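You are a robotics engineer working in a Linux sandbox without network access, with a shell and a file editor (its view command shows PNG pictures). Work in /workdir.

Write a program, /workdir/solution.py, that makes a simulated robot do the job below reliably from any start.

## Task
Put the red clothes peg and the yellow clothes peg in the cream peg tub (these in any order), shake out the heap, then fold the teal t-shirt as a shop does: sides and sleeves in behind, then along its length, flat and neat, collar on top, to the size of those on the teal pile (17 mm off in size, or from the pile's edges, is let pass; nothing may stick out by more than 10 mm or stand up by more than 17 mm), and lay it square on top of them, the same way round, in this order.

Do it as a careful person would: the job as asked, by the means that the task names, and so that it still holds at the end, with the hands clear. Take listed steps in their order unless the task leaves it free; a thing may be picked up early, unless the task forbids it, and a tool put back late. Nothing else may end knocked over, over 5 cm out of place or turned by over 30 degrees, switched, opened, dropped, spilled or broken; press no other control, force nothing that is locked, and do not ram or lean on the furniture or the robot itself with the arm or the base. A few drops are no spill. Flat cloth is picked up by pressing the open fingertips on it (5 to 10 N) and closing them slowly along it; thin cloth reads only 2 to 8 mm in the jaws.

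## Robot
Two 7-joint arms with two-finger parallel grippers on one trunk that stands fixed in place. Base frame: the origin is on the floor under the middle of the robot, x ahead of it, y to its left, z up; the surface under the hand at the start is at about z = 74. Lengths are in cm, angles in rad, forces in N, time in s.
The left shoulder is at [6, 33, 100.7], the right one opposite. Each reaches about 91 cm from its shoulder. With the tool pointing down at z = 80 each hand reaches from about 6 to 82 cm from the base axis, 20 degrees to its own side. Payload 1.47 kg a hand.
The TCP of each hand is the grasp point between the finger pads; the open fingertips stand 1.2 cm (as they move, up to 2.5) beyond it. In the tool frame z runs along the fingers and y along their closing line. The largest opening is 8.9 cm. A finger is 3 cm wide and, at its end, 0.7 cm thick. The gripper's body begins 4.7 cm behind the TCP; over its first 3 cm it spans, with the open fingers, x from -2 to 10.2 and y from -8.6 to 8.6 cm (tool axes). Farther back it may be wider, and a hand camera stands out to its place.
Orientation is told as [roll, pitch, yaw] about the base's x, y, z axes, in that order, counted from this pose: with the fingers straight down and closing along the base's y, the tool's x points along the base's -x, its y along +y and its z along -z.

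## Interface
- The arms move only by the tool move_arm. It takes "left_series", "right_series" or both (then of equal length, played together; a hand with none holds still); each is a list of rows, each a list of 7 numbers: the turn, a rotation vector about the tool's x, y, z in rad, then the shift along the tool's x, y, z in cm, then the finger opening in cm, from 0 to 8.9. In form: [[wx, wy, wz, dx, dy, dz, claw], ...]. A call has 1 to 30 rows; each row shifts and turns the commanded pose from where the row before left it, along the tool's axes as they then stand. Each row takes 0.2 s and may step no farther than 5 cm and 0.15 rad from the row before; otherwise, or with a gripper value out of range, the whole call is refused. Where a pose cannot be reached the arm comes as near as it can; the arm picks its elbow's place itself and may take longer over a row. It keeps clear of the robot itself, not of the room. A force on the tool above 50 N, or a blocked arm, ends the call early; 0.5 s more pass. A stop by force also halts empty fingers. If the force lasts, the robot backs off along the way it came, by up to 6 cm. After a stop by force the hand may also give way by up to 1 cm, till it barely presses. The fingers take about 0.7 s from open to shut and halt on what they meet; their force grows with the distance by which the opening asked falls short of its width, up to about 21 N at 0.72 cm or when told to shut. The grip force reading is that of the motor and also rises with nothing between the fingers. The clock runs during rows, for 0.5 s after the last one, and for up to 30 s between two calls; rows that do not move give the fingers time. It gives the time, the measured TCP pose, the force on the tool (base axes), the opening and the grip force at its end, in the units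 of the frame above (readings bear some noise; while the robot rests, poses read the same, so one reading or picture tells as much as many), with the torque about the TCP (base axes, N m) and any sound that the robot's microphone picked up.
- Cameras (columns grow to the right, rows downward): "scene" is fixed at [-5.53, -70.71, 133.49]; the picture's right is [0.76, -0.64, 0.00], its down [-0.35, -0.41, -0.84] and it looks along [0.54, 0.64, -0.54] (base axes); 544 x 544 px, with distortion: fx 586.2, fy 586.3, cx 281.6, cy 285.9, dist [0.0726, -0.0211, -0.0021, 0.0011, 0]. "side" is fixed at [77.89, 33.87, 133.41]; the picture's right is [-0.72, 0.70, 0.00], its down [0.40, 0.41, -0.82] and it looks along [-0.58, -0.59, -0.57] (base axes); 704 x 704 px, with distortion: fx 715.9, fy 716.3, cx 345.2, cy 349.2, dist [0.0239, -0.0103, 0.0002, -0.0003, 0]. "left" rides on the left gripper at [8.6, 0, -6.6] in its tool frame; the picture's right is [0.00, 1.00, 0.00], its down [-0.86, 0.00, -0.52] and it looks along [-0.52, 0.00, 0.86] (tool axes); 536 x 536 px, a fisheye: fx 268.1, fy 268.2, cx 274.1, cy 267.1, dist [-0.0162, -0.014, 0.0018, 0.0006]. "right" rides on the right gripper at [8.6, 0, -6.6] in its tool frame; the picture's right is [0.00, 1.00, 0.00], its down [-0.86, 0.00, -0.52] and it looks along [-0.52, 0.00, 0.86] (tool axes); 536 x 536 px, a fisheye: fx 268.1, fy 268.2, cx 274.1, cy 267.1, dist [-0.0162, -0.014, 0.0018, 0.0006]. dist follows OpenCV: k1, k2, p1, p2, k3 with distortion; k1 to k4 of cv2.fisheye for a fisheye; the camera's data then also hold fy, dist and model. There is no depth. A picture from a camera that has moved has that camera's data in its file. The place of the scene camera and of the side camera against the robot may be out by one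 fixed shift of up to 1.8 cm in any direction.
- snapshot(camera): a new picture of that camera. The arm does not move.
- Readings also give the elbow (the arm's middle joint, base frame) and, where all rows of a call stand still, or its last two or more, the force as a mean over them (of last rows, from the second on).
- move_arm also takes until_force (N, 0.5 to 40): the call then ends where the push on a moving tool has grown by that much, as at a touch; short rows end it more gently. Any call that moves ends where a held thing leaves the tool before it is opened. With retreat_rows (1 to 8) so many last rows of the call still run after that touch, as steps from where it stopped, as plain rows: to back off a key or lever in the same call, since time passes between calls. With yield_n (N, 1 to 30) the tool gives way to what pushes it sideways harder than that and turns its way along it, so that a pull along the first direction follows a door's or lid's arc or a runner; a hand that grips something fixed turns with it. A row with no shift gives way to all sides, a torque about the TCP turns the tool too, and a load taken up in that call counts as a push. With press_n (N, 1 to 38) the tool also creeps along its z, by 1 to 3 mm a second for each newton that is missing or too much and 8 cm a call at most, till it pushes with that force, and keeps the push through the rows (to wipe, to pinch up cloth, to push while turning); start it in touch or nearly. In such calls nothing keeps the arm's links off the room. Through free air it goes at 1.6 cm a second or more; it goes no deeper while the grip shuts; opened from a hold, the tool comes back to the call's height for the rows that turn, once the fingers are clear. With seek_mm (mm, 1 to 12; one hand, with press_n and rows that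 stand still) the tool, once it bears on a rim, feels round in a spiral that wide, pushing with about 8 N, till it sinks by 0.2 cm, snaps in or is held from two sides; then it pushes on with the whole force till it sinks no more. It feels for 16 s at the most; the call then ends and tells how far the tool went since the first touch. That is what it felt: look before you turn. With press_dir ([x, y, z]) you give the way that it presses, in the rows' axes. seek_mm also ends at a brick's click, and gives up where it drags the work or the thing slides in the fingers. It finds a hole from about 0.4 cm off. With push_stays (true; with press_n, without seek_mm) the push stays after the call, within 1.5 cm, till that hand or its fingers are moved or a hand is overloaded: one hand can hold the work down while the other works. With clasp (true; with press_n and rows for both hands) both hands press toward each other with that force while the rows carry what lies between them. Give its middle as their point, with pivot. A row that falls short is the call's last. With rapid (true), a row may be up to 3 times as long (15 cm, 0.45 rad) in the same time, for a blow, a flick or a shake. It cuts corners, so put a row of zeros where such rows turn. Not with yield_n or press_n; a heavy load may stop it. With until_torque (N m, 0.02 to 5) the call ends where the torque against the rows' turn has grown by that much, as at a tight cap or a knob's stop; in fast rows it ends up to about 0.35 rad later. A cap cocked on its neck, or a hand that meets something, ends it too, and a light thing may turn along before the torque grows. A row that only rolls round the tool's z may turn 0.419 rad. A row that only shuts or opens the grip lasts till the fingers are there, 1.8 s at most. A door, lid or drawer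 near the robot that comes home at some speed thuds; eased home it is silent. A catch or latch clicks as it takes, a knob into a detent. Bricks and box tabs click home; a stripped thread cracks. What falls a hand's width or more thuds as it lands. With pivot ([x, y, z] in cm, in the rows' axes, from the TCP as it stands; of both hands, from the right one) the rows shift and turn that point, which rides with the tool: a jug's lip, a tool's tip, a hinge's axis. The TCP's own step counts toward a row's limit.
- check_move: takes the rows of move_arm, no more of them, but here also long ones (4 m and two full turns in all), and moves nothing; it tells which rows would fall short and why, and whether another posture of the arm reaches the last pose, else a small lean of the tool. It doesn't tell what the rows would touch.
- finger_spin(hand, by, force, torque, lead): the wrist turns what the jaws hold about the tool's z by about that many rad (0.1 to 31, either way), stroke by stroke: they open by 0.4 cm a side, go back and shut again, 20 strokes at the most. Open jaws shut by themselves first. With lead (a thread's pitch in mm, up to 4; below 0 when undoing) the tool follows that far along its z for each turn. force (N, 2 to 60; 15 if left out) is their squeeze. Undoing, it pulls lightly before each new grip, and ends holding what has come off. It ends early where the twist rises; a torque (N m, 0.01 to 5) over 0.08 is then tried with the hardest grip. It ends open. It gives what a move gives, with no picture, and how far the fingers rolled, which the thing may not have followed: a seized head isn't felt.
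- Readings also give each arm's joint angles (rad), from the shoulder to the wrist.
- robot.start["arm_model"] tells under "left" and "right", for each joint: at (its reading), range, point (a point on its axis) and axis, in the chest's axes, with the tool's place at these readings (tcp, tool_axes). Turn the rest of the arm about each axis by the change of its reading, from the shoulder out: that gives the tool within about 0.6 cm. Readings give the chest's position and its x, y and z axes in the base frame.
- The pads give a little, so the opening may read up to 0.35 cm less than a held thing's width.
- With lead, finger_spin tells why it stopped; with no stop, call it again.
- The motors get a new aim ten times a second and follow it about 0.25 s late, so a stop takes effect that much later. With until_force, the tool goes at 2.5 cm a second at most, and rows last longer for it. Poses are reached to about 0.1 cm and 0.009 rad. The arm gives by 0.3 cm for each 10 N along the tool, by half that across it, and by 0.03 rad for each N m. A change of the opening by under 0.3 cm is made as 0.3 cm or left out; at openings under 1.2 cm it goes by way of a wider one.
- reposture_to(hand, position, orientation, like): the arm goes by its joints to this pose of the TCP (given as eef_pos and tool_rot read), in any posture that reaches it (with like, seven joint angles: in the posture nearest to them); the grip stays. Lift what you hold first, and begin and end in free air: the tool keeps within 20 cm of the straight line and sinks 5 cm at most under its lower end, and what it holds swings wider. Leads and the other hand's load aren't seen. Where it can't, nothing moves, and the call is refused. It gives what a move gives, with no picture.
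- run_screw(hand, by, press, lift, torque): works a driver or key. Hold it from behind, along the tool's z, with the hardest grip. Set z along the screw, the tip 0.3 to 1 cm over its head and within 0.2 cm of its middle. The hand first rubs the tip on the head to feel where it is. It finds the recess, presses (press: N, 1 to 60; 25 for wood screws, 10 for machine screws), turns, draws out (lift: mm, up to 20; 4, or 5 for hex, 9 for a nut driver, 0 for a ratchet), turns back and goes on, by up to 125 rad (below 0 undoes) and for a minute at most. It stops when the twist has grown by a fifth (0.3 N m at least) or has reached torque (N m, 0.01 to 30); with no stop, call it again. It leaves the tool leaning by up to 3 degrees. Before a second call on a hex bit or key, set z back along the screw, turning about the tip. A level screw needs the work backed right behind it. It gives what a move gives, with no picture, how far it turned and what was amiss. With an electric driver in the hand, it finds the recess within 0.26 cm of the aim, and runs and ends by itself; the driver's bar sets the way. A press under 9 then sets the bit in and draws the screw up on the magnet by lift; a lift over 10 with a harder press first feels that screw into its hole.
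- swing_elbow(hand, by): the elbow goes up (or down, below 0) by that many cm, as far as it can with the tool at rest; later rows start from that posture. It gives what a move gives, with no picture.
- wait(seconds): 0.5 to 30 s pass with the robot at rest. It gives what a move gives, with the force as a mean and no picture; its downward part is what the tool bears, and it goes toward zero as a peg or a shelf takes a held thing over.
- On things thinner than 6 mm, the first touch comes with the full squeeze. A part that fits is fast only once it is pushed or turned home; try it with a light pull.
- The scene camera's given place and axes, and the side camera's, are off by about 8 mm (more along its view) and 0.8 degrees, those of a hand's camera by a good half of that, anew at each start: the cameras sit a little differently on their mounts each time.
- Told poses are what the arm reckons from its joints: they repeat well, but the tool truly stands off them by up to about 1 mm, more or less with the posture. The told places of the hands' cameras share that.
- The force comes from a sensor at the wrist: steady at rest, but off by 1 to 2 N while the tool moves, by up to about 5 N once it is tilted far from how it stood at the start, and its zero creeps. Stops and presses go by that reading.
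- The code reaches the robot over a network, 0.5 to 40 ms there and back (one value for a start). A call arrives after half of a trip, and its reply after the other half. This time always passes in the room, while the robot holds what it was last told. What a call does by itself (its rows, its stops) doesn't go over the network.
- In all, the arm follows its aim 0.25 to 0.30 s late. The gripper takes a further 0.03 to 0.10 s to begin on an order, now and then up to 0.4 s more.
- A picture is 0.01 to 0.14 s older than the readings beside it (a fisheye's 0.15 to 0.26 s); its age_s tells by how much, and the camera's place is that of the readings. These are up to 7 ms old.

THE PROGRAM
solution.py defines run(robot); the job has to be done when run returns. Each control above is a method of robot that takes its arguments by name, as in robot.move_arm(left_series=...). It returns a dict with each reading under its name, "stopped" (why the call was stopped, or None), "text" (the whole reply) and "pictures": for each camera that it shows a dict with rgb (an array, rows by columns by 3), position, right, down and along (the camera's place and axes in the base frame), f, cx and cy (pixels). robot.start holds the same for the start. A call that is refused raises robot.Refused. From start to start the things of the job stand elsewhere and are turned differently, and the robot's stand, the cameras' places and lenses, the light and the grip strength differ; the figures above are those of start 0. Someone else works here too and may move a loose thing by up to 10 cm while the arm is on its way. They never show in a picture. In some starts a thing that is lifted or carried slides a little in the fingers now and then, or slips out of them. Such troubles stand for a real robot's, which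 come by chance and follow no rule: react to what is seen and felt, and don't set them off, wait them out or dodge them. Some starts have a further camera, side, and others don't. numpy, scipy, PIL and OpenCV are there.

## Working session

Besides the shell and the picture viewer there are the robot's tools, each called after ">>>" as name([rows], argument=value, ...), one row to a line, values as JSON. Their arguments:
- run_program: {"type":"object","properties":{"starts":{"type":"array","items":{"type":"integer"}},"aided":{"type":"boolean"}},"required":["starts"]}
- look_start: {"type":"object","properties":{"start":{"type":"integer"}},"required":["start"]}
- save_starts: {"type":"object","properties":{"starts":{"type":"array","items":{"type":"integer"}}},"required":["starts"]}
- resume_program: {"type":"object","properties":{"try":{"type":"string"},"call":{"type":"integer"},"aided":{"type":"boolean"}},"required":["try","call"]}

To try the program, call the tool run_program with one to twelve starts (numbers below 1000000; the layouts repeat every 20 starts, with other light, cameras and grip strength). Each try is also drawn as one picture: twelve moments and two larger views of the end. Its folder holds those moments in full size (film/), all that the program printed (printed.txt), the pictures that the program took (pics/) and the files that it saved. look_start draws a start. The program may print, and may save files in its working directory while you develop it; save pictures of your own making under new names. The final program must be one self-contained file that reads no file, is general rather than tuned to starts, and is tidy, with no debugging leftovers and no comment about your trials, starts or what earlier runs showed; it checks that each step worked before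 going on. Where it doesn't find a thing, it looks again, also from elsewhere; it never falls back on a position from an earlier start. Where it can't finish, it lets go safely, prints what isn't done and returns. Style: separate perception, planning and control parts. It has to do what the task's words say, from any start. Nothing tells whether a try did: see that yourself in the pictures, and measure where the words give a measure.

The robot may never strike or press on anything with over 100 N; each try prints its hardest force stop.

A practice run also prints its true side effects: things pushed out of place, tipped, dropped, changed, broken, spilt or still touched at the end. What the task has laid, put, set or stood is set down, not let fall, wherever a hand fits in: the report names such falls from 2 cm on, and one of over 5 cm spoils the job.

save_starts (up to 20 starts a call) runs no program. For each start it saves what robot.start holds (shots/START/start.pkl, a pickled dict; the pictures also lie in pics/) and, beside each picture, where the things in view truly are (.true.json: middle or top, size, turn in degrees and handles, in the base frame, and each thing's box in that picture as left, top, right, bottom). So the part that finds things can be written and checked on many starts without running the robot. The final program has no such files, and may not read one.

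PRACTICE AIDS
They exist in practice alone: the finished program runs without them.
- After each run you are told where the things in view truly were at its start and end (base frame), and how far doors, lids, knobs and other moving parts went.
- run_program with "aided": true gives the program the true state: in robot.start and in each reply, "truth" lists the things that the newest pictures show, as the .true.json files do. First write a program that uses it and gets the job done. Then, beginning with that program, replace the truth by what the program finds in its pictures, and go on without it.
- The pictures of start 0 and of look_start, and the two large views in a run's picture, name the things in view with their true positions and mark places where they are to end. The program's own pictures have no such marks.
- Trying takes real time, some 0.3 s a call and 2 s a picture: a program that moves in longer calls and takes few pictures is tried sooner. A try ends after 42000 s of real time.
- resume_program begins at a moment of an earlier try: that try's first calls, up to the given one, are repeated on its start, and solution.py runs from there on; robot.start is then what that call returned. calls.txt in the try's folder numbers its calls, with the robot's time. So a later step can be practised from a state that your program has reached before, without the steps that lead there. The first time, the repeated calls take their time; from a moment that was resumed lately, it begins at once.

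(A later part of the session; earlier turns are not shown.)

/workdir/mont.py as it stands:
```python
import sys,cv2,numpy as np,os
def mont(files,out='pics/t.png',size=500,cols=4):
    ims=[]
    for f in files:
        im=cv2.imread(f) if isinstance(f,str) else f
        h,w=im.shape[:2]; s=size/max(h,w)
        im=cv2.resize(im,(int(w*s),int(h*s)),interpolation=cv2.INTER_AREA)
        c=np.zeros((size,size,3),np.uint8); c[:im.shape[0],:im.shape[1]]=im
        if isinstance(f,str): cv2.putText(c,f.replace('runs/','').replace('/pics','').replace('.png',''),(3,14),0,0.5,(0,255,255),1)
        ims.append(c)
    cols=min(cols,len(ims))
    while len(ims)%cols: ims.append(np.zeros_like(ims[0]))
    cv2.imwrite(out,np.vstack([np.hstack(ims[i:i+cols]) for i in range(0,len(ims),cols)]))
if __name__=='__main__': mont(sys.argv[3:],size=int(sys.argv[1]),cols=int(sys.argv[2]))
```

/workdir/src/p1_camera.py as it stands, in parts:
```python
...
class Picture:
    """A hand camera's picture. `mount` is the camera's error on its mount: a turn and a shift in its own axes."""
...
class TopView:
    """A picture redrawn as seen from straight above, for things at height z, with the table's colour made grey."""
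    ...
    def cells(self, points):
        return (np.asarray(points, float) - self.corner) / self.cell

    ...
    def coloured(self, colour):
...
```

```bash
cd /workdir; cat > dev/tmask.py <<'E'
import pickle,glob,sys,time
sys.path.insert(0,'.')
from mont import mont
exec(open('src/p0_head.py').read()+open('src/p1_camera.py').read()+open('src/p2_things.py').read())
M=pickle.load(open('dev/mounts008.pkl','rb')); ims=[]
for st,tag in [(5,'c2'),(8,'c2'),(18,'c3'),(1,'b0'),(3,'c2')]:
    d=f'runs/008_start{st}'; s=pickle.load(open(f'{d}/v_{tag}_right.pkl','rb')); p=Picture(s,M[d,'right'])
    v=TopView(p,75.5,(22,70),(-78,-22),0.12); im=np.clip(v.rgb*180,0,255).astype(np.uint8); k=np.zeros_like(im); k[v.seen]=60
    for c,col in [('wood',(140,90,40)),('teal',(0,160,160)),('yellow',(255,255,0)),('red',(255,0,0)),('pink',(255,120,255))]: k[v.coloured(c)]=col
    ims+=[(im[::-1,::-1,::-1].copy(),k[::-1,::-1,::-1].copy())]
    T={t['name']:t for t in s['truth']}
    for n in ('yellow clothes peg','red clothes peg'):
        c=v.cells(T[n]['centre'][:2]).astype(int); P=v.rgb[c[0]-25:c[0]+25,c[1]-6:c[1]+6].reshape(-1,3); P=P[np.argsort(P[:,2]/P[:,0] if 'y' in n[0] else P[:,1]/P[:,0])]
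        print(st,n,np.round(P[[20,150,300,580]],2).tolist())
mont([a for a,b in ims]+[b for a,b in ims],size=390,cols=5)
E
python3 dev/tmask.py
```

```text
5 yellow clothes peg [[0.4699999988079071, 0.36000001430511475, 0.14000000059604645], [0.9700000286102295, 0.8500000238418579, 0.36000001430511475], [0.8700000047683716, 0.75, 0.36000001430511475], [1.2400000095367432, 1.1799999475479126, 0.9399999976158142]]
5 red clothes peg [[0.6499999761581421, 0.23999999463558197, 0.23000000417232513], [0.9200000166893005, 0.38999998569488525, 0.38999998569488525], [0.5899999737739563, 0.27000001072883606, 0.27000001072883606], [1.2300000190734863, 0.9399999976158142, 1.0]]
8 yellow clothes peg [[0.4000000059604645, 0.3100000023841858, 0.09000000357627869], [1.1699999570846558, 1.0299999713897705, 0.4300000071525574], [1.0399999618530273, 0.9200000166893005, 0.4399999976158142], [1.2999999523162842, 1.2400000095367432, 0.9700000286102295]]
8 red clothes peg [[0.5299999713897705, 0.1899999976158142, 0.14000000059604645], [0.9200000166893005, 0.4699999988079071, 0.49000000953674316], [0.6800000071525574, 0.5199999809265137, 0.41999998688697815], [0.9300000071525574, 0.9200000166893005, 0.9300000071525574]]
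18 yellow clothes peg [[0.27000001072883606, 0.20000000298023224, 0.05999999865889549], [0.6800000071525574, 0.5600000023841858, 0.27000001072883606], [1.159999966621399, 1.0299999713897705, 0.5199999809265137], [1.2799999713897705, 1.2599999904632568, 1.1299999952316284]]
18 red clothes peg [[0.699999988079071, 0.30000001192092896, 0.3100000023841858], [1.0399999618530273, 0.49000000953674316, 0.5], [1.100000023841858, 0.5699999928474426, 0.5699999928474426], [1.399999976158142, 1.1699999570846558, 1.2599999904632568]]
1 yellow clothes peg [[0.4699999988079071, 0.4000000059604645, 0.18000000715255737], [1.090000033378601, 0.9800000190734863, 0.5199999809265137], [0.9800000190734863, 0.8799999952316284, 0.5099999904632568], [0.47999998927116394, 0.4699999988079071, 0.44999998807907104]]
1 red clothes peg [[0.6100000143051147, 0.27000001072883606, 0.27000001072883606], [0.7200000286102295, 0.3700000047683716, 0.36000001430511475], [0.5400000214576721, 0.30000001192092896, 0.27000001072883606], [0.5799999833106995, 0.5600000023841858, 0.550000011920929]]
3 yellow clothes peg [[0.44999998807907104, 0.3400000035762787, 0.10000000149011612], [0.6399999856948853, 0.5299999713897705, 0.23000000417232513], [0.949999988079071, 0.8399999737739563, 0.38999998569488525], [1.2000000476837158, 1.149999976158142, 0.9599999785423279]]
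3 red clothes peg [[0.6200000047683716, 0.25, 0.25], [0.5, 0.30000001192092896, 0.20999999344348907], [0.6299999952316284, 0.5199999809265137, 0.4300000071525574], [0.7099999785423279, 0.6100000143051147, 0.5]]
```

View /workdir/pics/t.png

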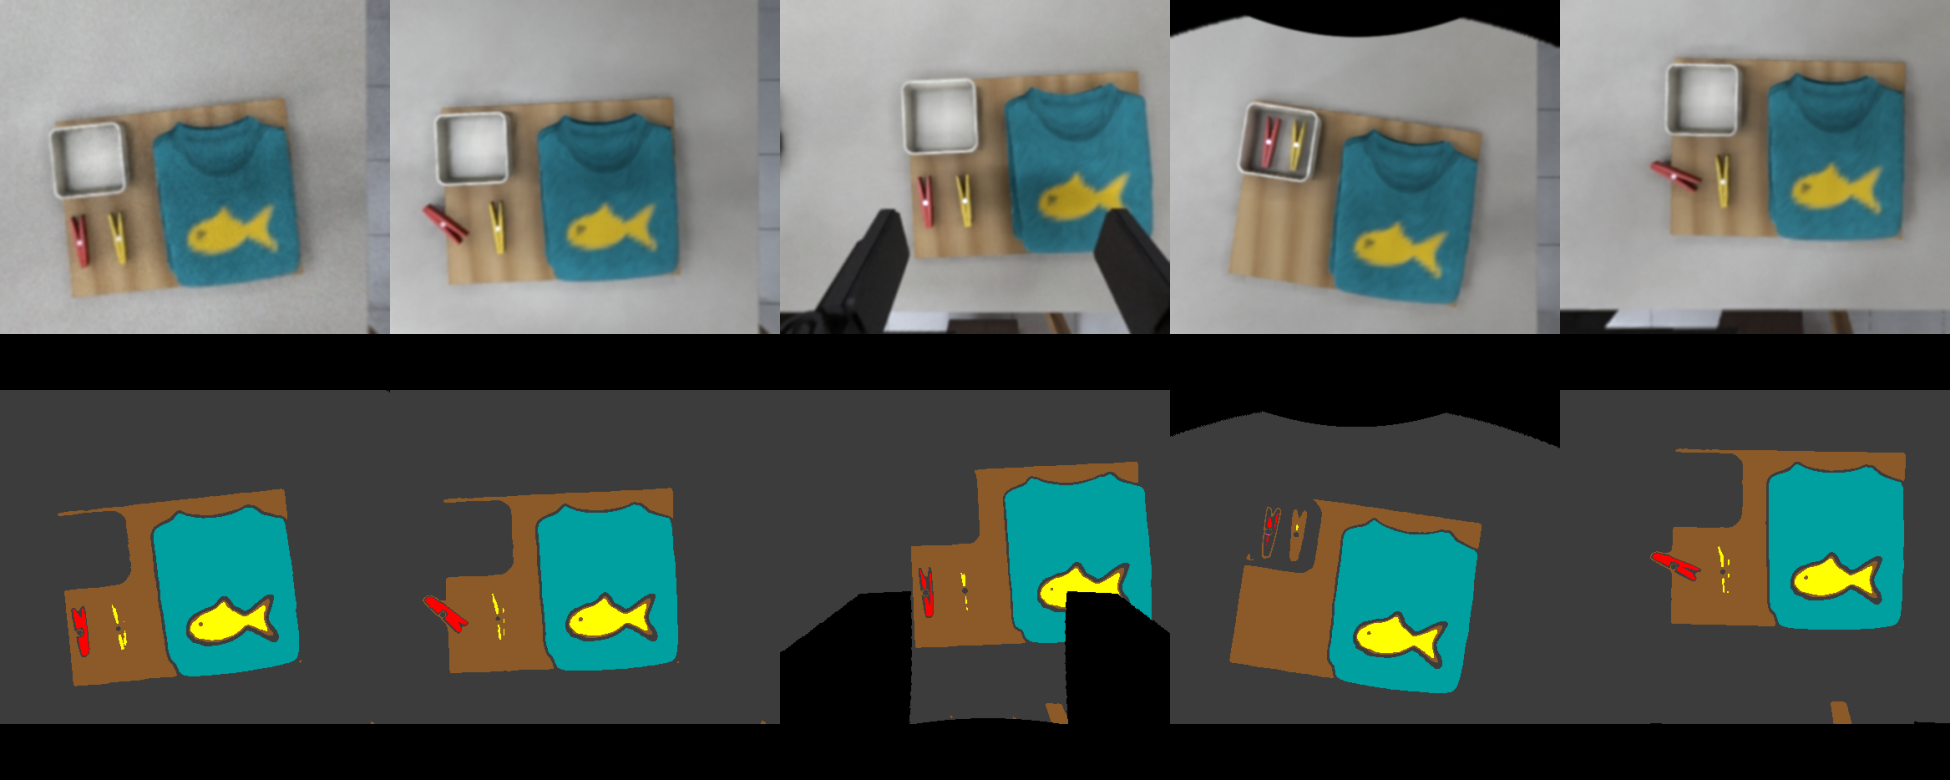

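```bash
cd /workdir; ls; wc -l src/* dev/*.py; cat mk.sh
```

```text
dev
mk.sh
mont.py
pics
runs
sheet.py
shots
solution.py
src
start0
tr.py
tv.py
   74 src/p0_head.py
  154 src/p1_camera.py
  120 src/p2_things.py
  191 dev/base.py
   16 dev/e1.py
   29 dev/e2.py
   30 dev/e3.py
   38 dev/e4.py
   52 dev/e5.py
   41 dev/e6.py
   22 dev/tcal.py
   42 dev/tcal2.py
   15 dev/tmask.py
   19 dev/tthings.py
  843 total
#!/bin/bash
cat dev/base.py "$@" > solution.py
```

```bash
cd /workdir; cat src/p0_head.py src/p1_camera.py src/p2_things.py
```

```text
"""Pegs into their tub; the t-shirt shaken out, folded and laid on the pile.

Lengths are in cm and angles in rad, in the robot's base frame. The file has
four parts: perception, planning, control, and the job that ties them together.
"""
import itertools
from collections import namedtuple

import cv2
import numpy as np
from scipy.optimize import least_squares, minimize
from scipy.spatial.transform import Rotation

PI = np.pi
LEFT, RIGHT = "left", "right"
HANDS = (LEFT, RIGHT)
SIDE = {LEFT: 1.0, RIGHT: -1.0}
AHEAD = np.array([1.0, 0.0])
LEFTWARD = np.array([0.0, 1.0])

TABLE = 74.0
BOARD_TOP = TABLE + 0.8
BOARD_SIZE = (26.0, 34.0)
TUB_SIDE, TUB_HEIGHT, TUB_FLOOR = 9.5, 4.0, 0.4
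PEG_LENGTH, PEG_HEIGHT = 7.2, 1.6
PILE_TOP = BOARD_TOP + 4.2


class Unfinished(Exception):
    """A step of the job that could not be done."""


def unit(vector):
    vector = np.asarray(vector, float)
    return vector / (np.linalg.norm(vector) + 1e-12)


def heading(vector):
    return float(np.arctan2(vector[1], vector[0]))


def towards(angle):
    return np.array([np.cos(angle), np.sin(angle)])


def left_of(vector):
    return np.array([-vector[1], vector[0]])


def wrapped(angle, period=2 * PI):
    return (angle + period / 2) % period - period / 2


def distance(a, b):
    return float(np.linalg.norm(np.subtract(a, b)))


class Place(namedtuple("Place", "origin angle")):
    """A frame on the table: its first axis points along `angle`."""

    @property
    def along(self):
        return towards(self.angle)

    @property
    def across(self):
        return left_of(self.along)

    def world(self, points):
        return self.origin + np.asarray(points, float) @ np.array([self.along, self.across])

    def local(self, points):
        return (np.asarray(points, float) - self.origin) @ np.array([self.along, self.across]).T


# ---------------------------------------------------------------------------
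# Perception: cameras
# ---------------------------------------------------------------------------

class Picture:
    """A hand camera's picture. `mount` is the camera's error on its mount: a turn and a shift in its own axes."""

    def __init__(self, data, mount=np.zeros(6), opening=8.9):
        self.data = data
        self.finger_at = 0.04 + 0.043 * opening
        self.rgb = data["rgb"]
        told = np.array([data["right"], data["down"], data["along"]], float).T
        self.axes = told @ Rotation.from_rotvec(mount[:3]).as_matrix()
        self.position = np.asarray(data["position"], float) + told @ mount[3:]
        self.focal = np.array([data["f"], data["fy"]])
        self.centre = np.array([data["cx"], data["cy"]])

    def _bent(self, angle):
        k, square = self.data["dist"], angle * angle
        return angle * (1 + square * (k[0] + square * (k[1] + square * (k[2] + square * k[3]))))

    def pixels(self, points):
        seen = (np.asarray(points, float) - self.position) @ self.axes
        radius = np.hypot(seen[..., 0], seen[..., 1]) + 1e-9
        angle = np.arctan2(radius, seen[..., 2])
        pixels = seen[..., :2] * (self._bent(angle) / radius)[..., None] * self.focal + self.centre
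        return np.where((angle < 1.2)[..., None], pixels, -1e4)

    def bearings(self, pixels):
        """Unit rays in the camera's own axes."""
        flat = (np.asarray(pixels, float) - self.centre) / self.focal
        bent = np.linalg.norm(flat, axis=-1) + 1e-9
        angle = bent.copy()
        for _ in range(5):
            angle += bent - self._bent(angle)
        return np.concatenate([flat * (np.sin(angle) / bent)[..., None], np.cos(angle)[..., None]], -1)

    def usable(self):
        """Pixels inside the fisheye's circle that do not show the gripper."""
        rows, columns = np.indices(self.rgb.shape[:2])
        x, y = (columns - self.centre[0]) / self.focal[0], (rows - self.centre[1]) / self.focal[1]
        gripper = (y > 0.62) | ((y > 0.16) & (np.abs(np.abs(x) - self.finger_at - 0.5 * (y - 0.16)) < 0.09 + 0.6 * (y - 0.16)))
        return ((np.hypot(x, y) < 1.06) & ~gripper).astype(np.uint8)


def matched_bearings(pictures):
    """Features that two pictures share, as (first picture, second picture, rays in the first, rays in the second)."""
    sift = cv2.SIFT_create(nfeatures=3000, contrastThreshold=0.006, enable_precise_upscale=True)
    rays, looks = [], []
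    for picture in pictures:
        points, look = sift.detectAndCompute(cv2.cvtColor(picture.rgb, cv2.COLOR_RGB2GRAY), picture.usable())
        rays.append(picture.bearings([point.pt for point in points]))
        looks.append(np.sqrt(look / (look.sum(1, keepdims=True) + 1e-6)))
    pairs = []
    for i, j in itertools.combinations(range(len(pictures)), 2):
        a, b = rays[i] @ pictures[i].axes.T, rays[j] @ pictures[j].axes.T
        base = unit(pictures[j].position - pictures[i].position)
        normals = np.cross(base, a)
        normals /= np.linalg.norm(normals, axis=1, keepdims=True)
        can_meet = (np.abs(normals @ b.T) < 0.06) & ((a @ base)[:, None] > b @ base - 0.05) & (a @ b.T > 0.7)
        unlike = np.where(can_meet, np.sqrt(np.maximum(2 - 2 * looks[i] @ looks[j].T, 0)), 2)
        own = np.arange(len(a))
        best, second = np.argsort(unlike, 1)[:, :2].T
        good = (unlike[own, best] < np.minimum(0.8 * unlike[own, second], 0.42)) & (unlike.argmin(0)[best] == own)
        pairs.append((i, j, rays[i][good], rays[j][best[good]]))
    return pairs


def calibrate_mount(shots):
    """The mount error that makes the features matched between one camera's pictures meet in space."""
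    pairs = matched_bearings([Picture(shot) for shot in shots])

    def misses(mount):
        mounted = [Picture(shot, mount) for shot in shots]
        out = []
        for i, j, first, second in pairs:
            a, b = first @ mounted[i].axes.T, second @ mounted[j].axes.T
            base = unit(mounted[j].position - mounted[i].position)
            spread = np.hypot(np.linalg.norm(np.cross(base, a), axis=1), np.linalg.norm(np.cross(base, b), axis=1))
            out.append(np.cross(a, b) @ base / (spread + 1e-6))
        return np.concatenate(out)

    expected = np.array([0.01, 0.01, 0.01, 0.5, 0.5, 0.5])
    mount = np.zeros(6)
    for noise in (0.015, 0.005, 0.002):
        fit = least_squares(lambda m: np.r_[misses(m) / noise, 0.5 * m / expected], mount, loss="cauchy", x_scale=expected)
        mount = fit.x
    return mount


class TopView:
    """A picture redrawn as seen from straight above, for things at height z, with the table's colour made grey."""

    def __init__(self, picture, z, x_range, y_range, cell=0.15):
        self.cell = cell
        self.corner = np.array([x_range[0], y_range[0]], float)
        x, y = np.meshgrid(np.arange(*x_range, cell), np.arange(*y_range, cell), indexing="ij")
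        self.points = np.stack([x, y], -1)
        pixels = picture.pixels(np.stack([x, y, np.full_like(x, z)], -1)).astype(np.float32)
        self.seen = cv2.remap(picture.usable(), pixels, None, cv2.INTER_NEAREST) > 0
        rgb = cv2.remap(picture.rgb, pixels, None, cv2.INTER_LINEAR).astype(np.float32)
        self.rgb = cv2.GaussianBlur(rgb / table_colour(picture), (0, 0), 0.12 / cell)

    def cells(self, points):
        return (np.asarray(points, float) - self.corner) / self.cell

    def sample(self, field, points):
        cells = self.cells(points).astype(np.float32).reshape(-1, 1, 2)[..., ::-1]
        values = cv2.remap(field, np.ascontiguousarray(cells), None, cv2.INTER_LINEAR, borderMode=cv2.BORDER_REPLICATE)
        return values.reshape(np.shape(points)[:-1])

    def patches(self, mask, least_area):
        """Connected parts of a mask, largest first."""
        count, labels, stats, _ = cv2.connectedComponentsWithStats(mask.astype(np.uint8))
        areas = stats[:, cv2.CC_STAT_AREA] * self.cell ** 2
        return [labels == k for k in sorted(range(1, count), key=lambda k: -areas[k]) if areas[k] >= least_area]

    def outline(self, mask):
        contours, _ = cv2.findContours(mask.astype(np.uint8), cv2.RETR_EXTERNAL, cv2.CHAIN_APPROX_NONE)
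        return self.corner + max(contours, key=len)[:, 0, ::-1] * self.cell

    def depth(self, mask):
        """Distance to the mask's edge: positive inside, negative outside."""
        inside = cv2.distanceTransform(mask.astype(np.uint8), cv2.DIST_L2, 5)
        outside = cv2.distanceTransform((~mask).astype(np.uint8), cv2.DIST_L2, 5)
        return np.where(mask, inside - 0.5, 0.5 - outside).astype(np.float32) * self.cell

    def grown(self, mask, by):
        size = 2 * int(round(abs(by) / self.cell)) + 1
        disc = cv2.getStructuringElement(cv2.MORPH_ELLIPSE, (size, size))
        return (cv2.dilate if by > 0 else cv2.erode)(mask.astype(np.uint8), disc) > 0

    def coloured(self, colour):
        red, green, blue = np.moveaxis(self.rgb, -1, 0)
        cool = (green + blue) / 2
        masks = {
            "teal": lambda: (red < 0.66 * cool) & (cool - red > 0.06),
            "yellow": lambda: (blue < 0.42 * green) & (green > 0.66 * red) & (red > 0.25),
            "red": lambda: (green < 0.5 * red) & (blue < 0.55 * red) & (red > 0.25),
            "pink": lambda: (green < 0.72 * red) & (blue > 1.08 * green) & (red > 0.25),
            "wood": lambda: (blue < 0.74 * red) & (green > 0.62 * red) & (green < red) & (red > 0.25),
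        }
        return masks[colour]() & self.seen


def table_colour(picture):
    x, y = np.meshgrid(np.arange(26, 80, 1.0), np.arange(-70, 30, 1.0))
    pixels = picture.pixels(np.stack([x, y, np.full_like(x, TABLE)], -1)).astype(np.float32)
    seen = cv2.remap(picture.usable(), pixels, None, cv2.INTER_NEAREST) > 0
    colours = cv2.remap(picture.rgb, pixels, None, cv2.INTER_LINEAR)[seen].astype(np.float32) + 1
    plain = colours[colours.min(1) > 0.62 * colours.max(1)]
    return np.median(plain if len(plain) > 20 else colours, axis=0)


# ---------------------------------------------------------------------------
# Perception: pegs, tub, board and pile
# ---------------------------------------------------------------------------

WORK_X, WORK_Y = (20, 80), (-82, 10)
Pile = namedtuple("Pile", "place length width")


def box_around(points):
    """Smallest rectangle round the points: its frame (first axis along the long side), length and width."""
    corners = cv2.boxPoints(cv2.minAreaRect(points.astype(np.float32))).astype(float)
    short, long = sorted((corners[1] - corners[0], corners[2] - corners[1]), key=np.linalg.norm)
    return Place(corners.mean(0), heading(long)), np.linalg.norm(long), np.linalg.norm(short)


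def cloth_patches(view, least_area=40):
    """Teal patches with the print on them filled in."""
    teal = view.coloured("teal")
    cloth = teal | (view.coloured("yellow") & view.grown(view.grown(teal, 2.2), -2.2))
    patches = []
    for patch in view.patches(view.grown(view.grown(cloth, 0.3), -0.3), least_area):
        for hole in view.patches(~patch, 0)[1:]:
            if hole.sum() * view.cell ** 2 < 3 or view.coloured("yellow")[hole].mean() > 0.3:
                patch = patch | hole
        patches.append(patch)
    return patches


def find_peg(picture, colour, floor=BOARD_TOP):
    """The peg's frame, first axis along it; None if it is not in view."""
    view = TopView(picture, floor + 0.6 * PEG_HEIGHT, WORK_X, WORK_Y, 0.1)
    mask = view.coloured(colour)
    for patch in cloth_patches(view):
        mask &= ~patch
    for patch in view.patches(view.grown(view.grown(mask, 0.6), -0.6), 3.0):
        points = view.points[patch]
        _, length, width = box_around(points)
        if abs(length - PEG_LENGTH) < 1.8 and width < 3.6:
            frame = Place(points.mean(0), heading(np.linalg.svd(points - points.mean(0), full_matrices=False)[2][0]))
            along = frame.local(points)[:, 0]
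            return Place(frame.world([(along.min() + along.max()) / 2, 0]), frame.angle)
    return None


def find_tub(picture):
    """The tub's frame, from the bright line of its square rim; None if it is not in view."""
    view = TopView(picture, BOARD_TOP + TUB_HEIGHT, WORK_X, WORK_Y)
    pale = view.rgb.min(-1)
    ridge = cv2.morphologyEx(pale, cv2.MORPH_TOPHAT, cv2.getStructuringElement(cv2.MORPH_ELLIPSE, (9, 9)))
    ridge = cv2.GaussianBlur(np.minimum(ridge, 0.15) * (pale > 0.6) * view.seen, (0, 0), 1.0)
    half, steps = TUB_SIDE / 2 - 0.15, np.linspace(-3.4, 3.4, 18)
    sides = np.array([Place(np.zeros(2), k * PI / 2).world([(half, s) for s in steps]) for k in range(4)])

    def support(place):
        return np.sqrt(view.sample(ridge, place.world(sides)).mean(1)).mean()

    guesses = []
    for angle in np.arange(0, PI / 2, 0.07):
        score = 0
        for side in Place(np.zeros(2), angle).world(sides):
            kernel = np.zeros((91, 91), np.float32)
            kernel[tuple(np.round(side / view.cell + 45).astype(int).T)] = 1 / len(side)
            score = score + np.sqrt(np.maximum(cv2.filter2D(ridge, -1, kernel), 0))
        guesses.append(Place(view.points[np.unravel_index(score.argmax(), score.shape)], angle))
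    place = refined(max(guesses, key=support), lambda place: -support(place), 0.3, 0.04)
    return place if support(place) > 0.17 else None


def refined(place, cost, shift, turn):
    """The frame near `place` with the least cost."""
    start = np.array([*place.origin, place.angle])
    simplex = start + np.vstack([np.zeros(3), np.diag([shift, shift, turn])])
    options = dict(initial_simplex=simplex, xatol=2e-3, fatol=1e-5)
    best = minimize(lambda q: cost(Place(q[:2], q[2])), start, method="Nelder-Mead", options=options).x
    return Place(best[:2], best[2])


def find_board(picture):
    """The board's frame, first axis along its short side and away from the robot; None if it is not in view."""
    view = TopView(picture, BOARD_TOP, WORK_X, (-85, 40), 0.2)
    wood = view.grown(view.grown(view.coloured("wood"), -0.3), 0.3)
    if wood.sum() * view.cell ** 2 < 60:
        return None
    bare = (view.rgb.min(-1) > 0.86 * view.rgb.max(-1)) & view.seen
    hint = cv2.GaussianBlur(wood.astype(np.float32) - bare, (0, 0), 1.5)
    half = np.array(BOARD_SIZE) / 2
    steps = np.linspace(-1, 1, 40)
    edge = np.array([point for s in steps for point in ((1, s), (-1, s), (s, 1), (s, -1))])
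    inward = -np.trunc(edge)
    on_wood = view.points[wood][::20]

    def cost(place):
        inside, outside = (view.sample(hint, place.world(edge * half + inward * by)) for by in (0.35, -0.35))
        stray = np.clip((np.abs(place.local(on_wood)) - half).max(1), 0, 1.5)
        return 3 * stray.mean() - np.mean(np.maximum(inside, 0) * np.maximum(-outside, 0))

    box, _, _ = box_around(view.points[view.patches(wood, 0)[0]])
    guesses = [Place(box.origin + (x, y), box.angle + turn)
               for x in np.arange(-8, 8.1, 1.0) for y in np.arange(-12, 12.1, 1.0) for turn in (0, PI / 2)]
    covered = [patch for patch in cloth_patches(view)]
    loaded = cv2.GaussianBlur((wood | np.any(covered, axis=0)).astype(np.float32), (0, 0), 3) if covered else hint
    lattice = np.array([(x, y) for x in np.linspace(-1, 1, 14) for y in np.linspace(-1, 1, 18)]) * half
    guess = min(guesses, key=lambda place: cost(place) - view.sample(loaded, place.world(lattice)).mean())
    place = refined(refined(guess, cost, 0.8, 0.04), cost, 0.3, 0.02)
    return Place(place.origin, wrapped(place.angle, PI))


def find_pile(picture, board):
    """The pile on the board, its frame pointing to the collar (the print is nearer the other end); None if not seen."""
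    view = TopView(picture, PILE_TOP - 1.2, WORK_X, (-85, 40))
    for patch in cloth_patches(view, 250):
        place, length, width = box_around(view.points[patch])
        if distance(place.origin, board.origin) < 16 and length < 30:
            on_print = view.points[patch & view.coloured("yellow")]
            if len(on_print) and place.local(on_print.mean(0))[0] > 0:
                place = Place(place.origin, wrapped(place.angle + PI))
            return Pile(place, length, width)
    return None
```

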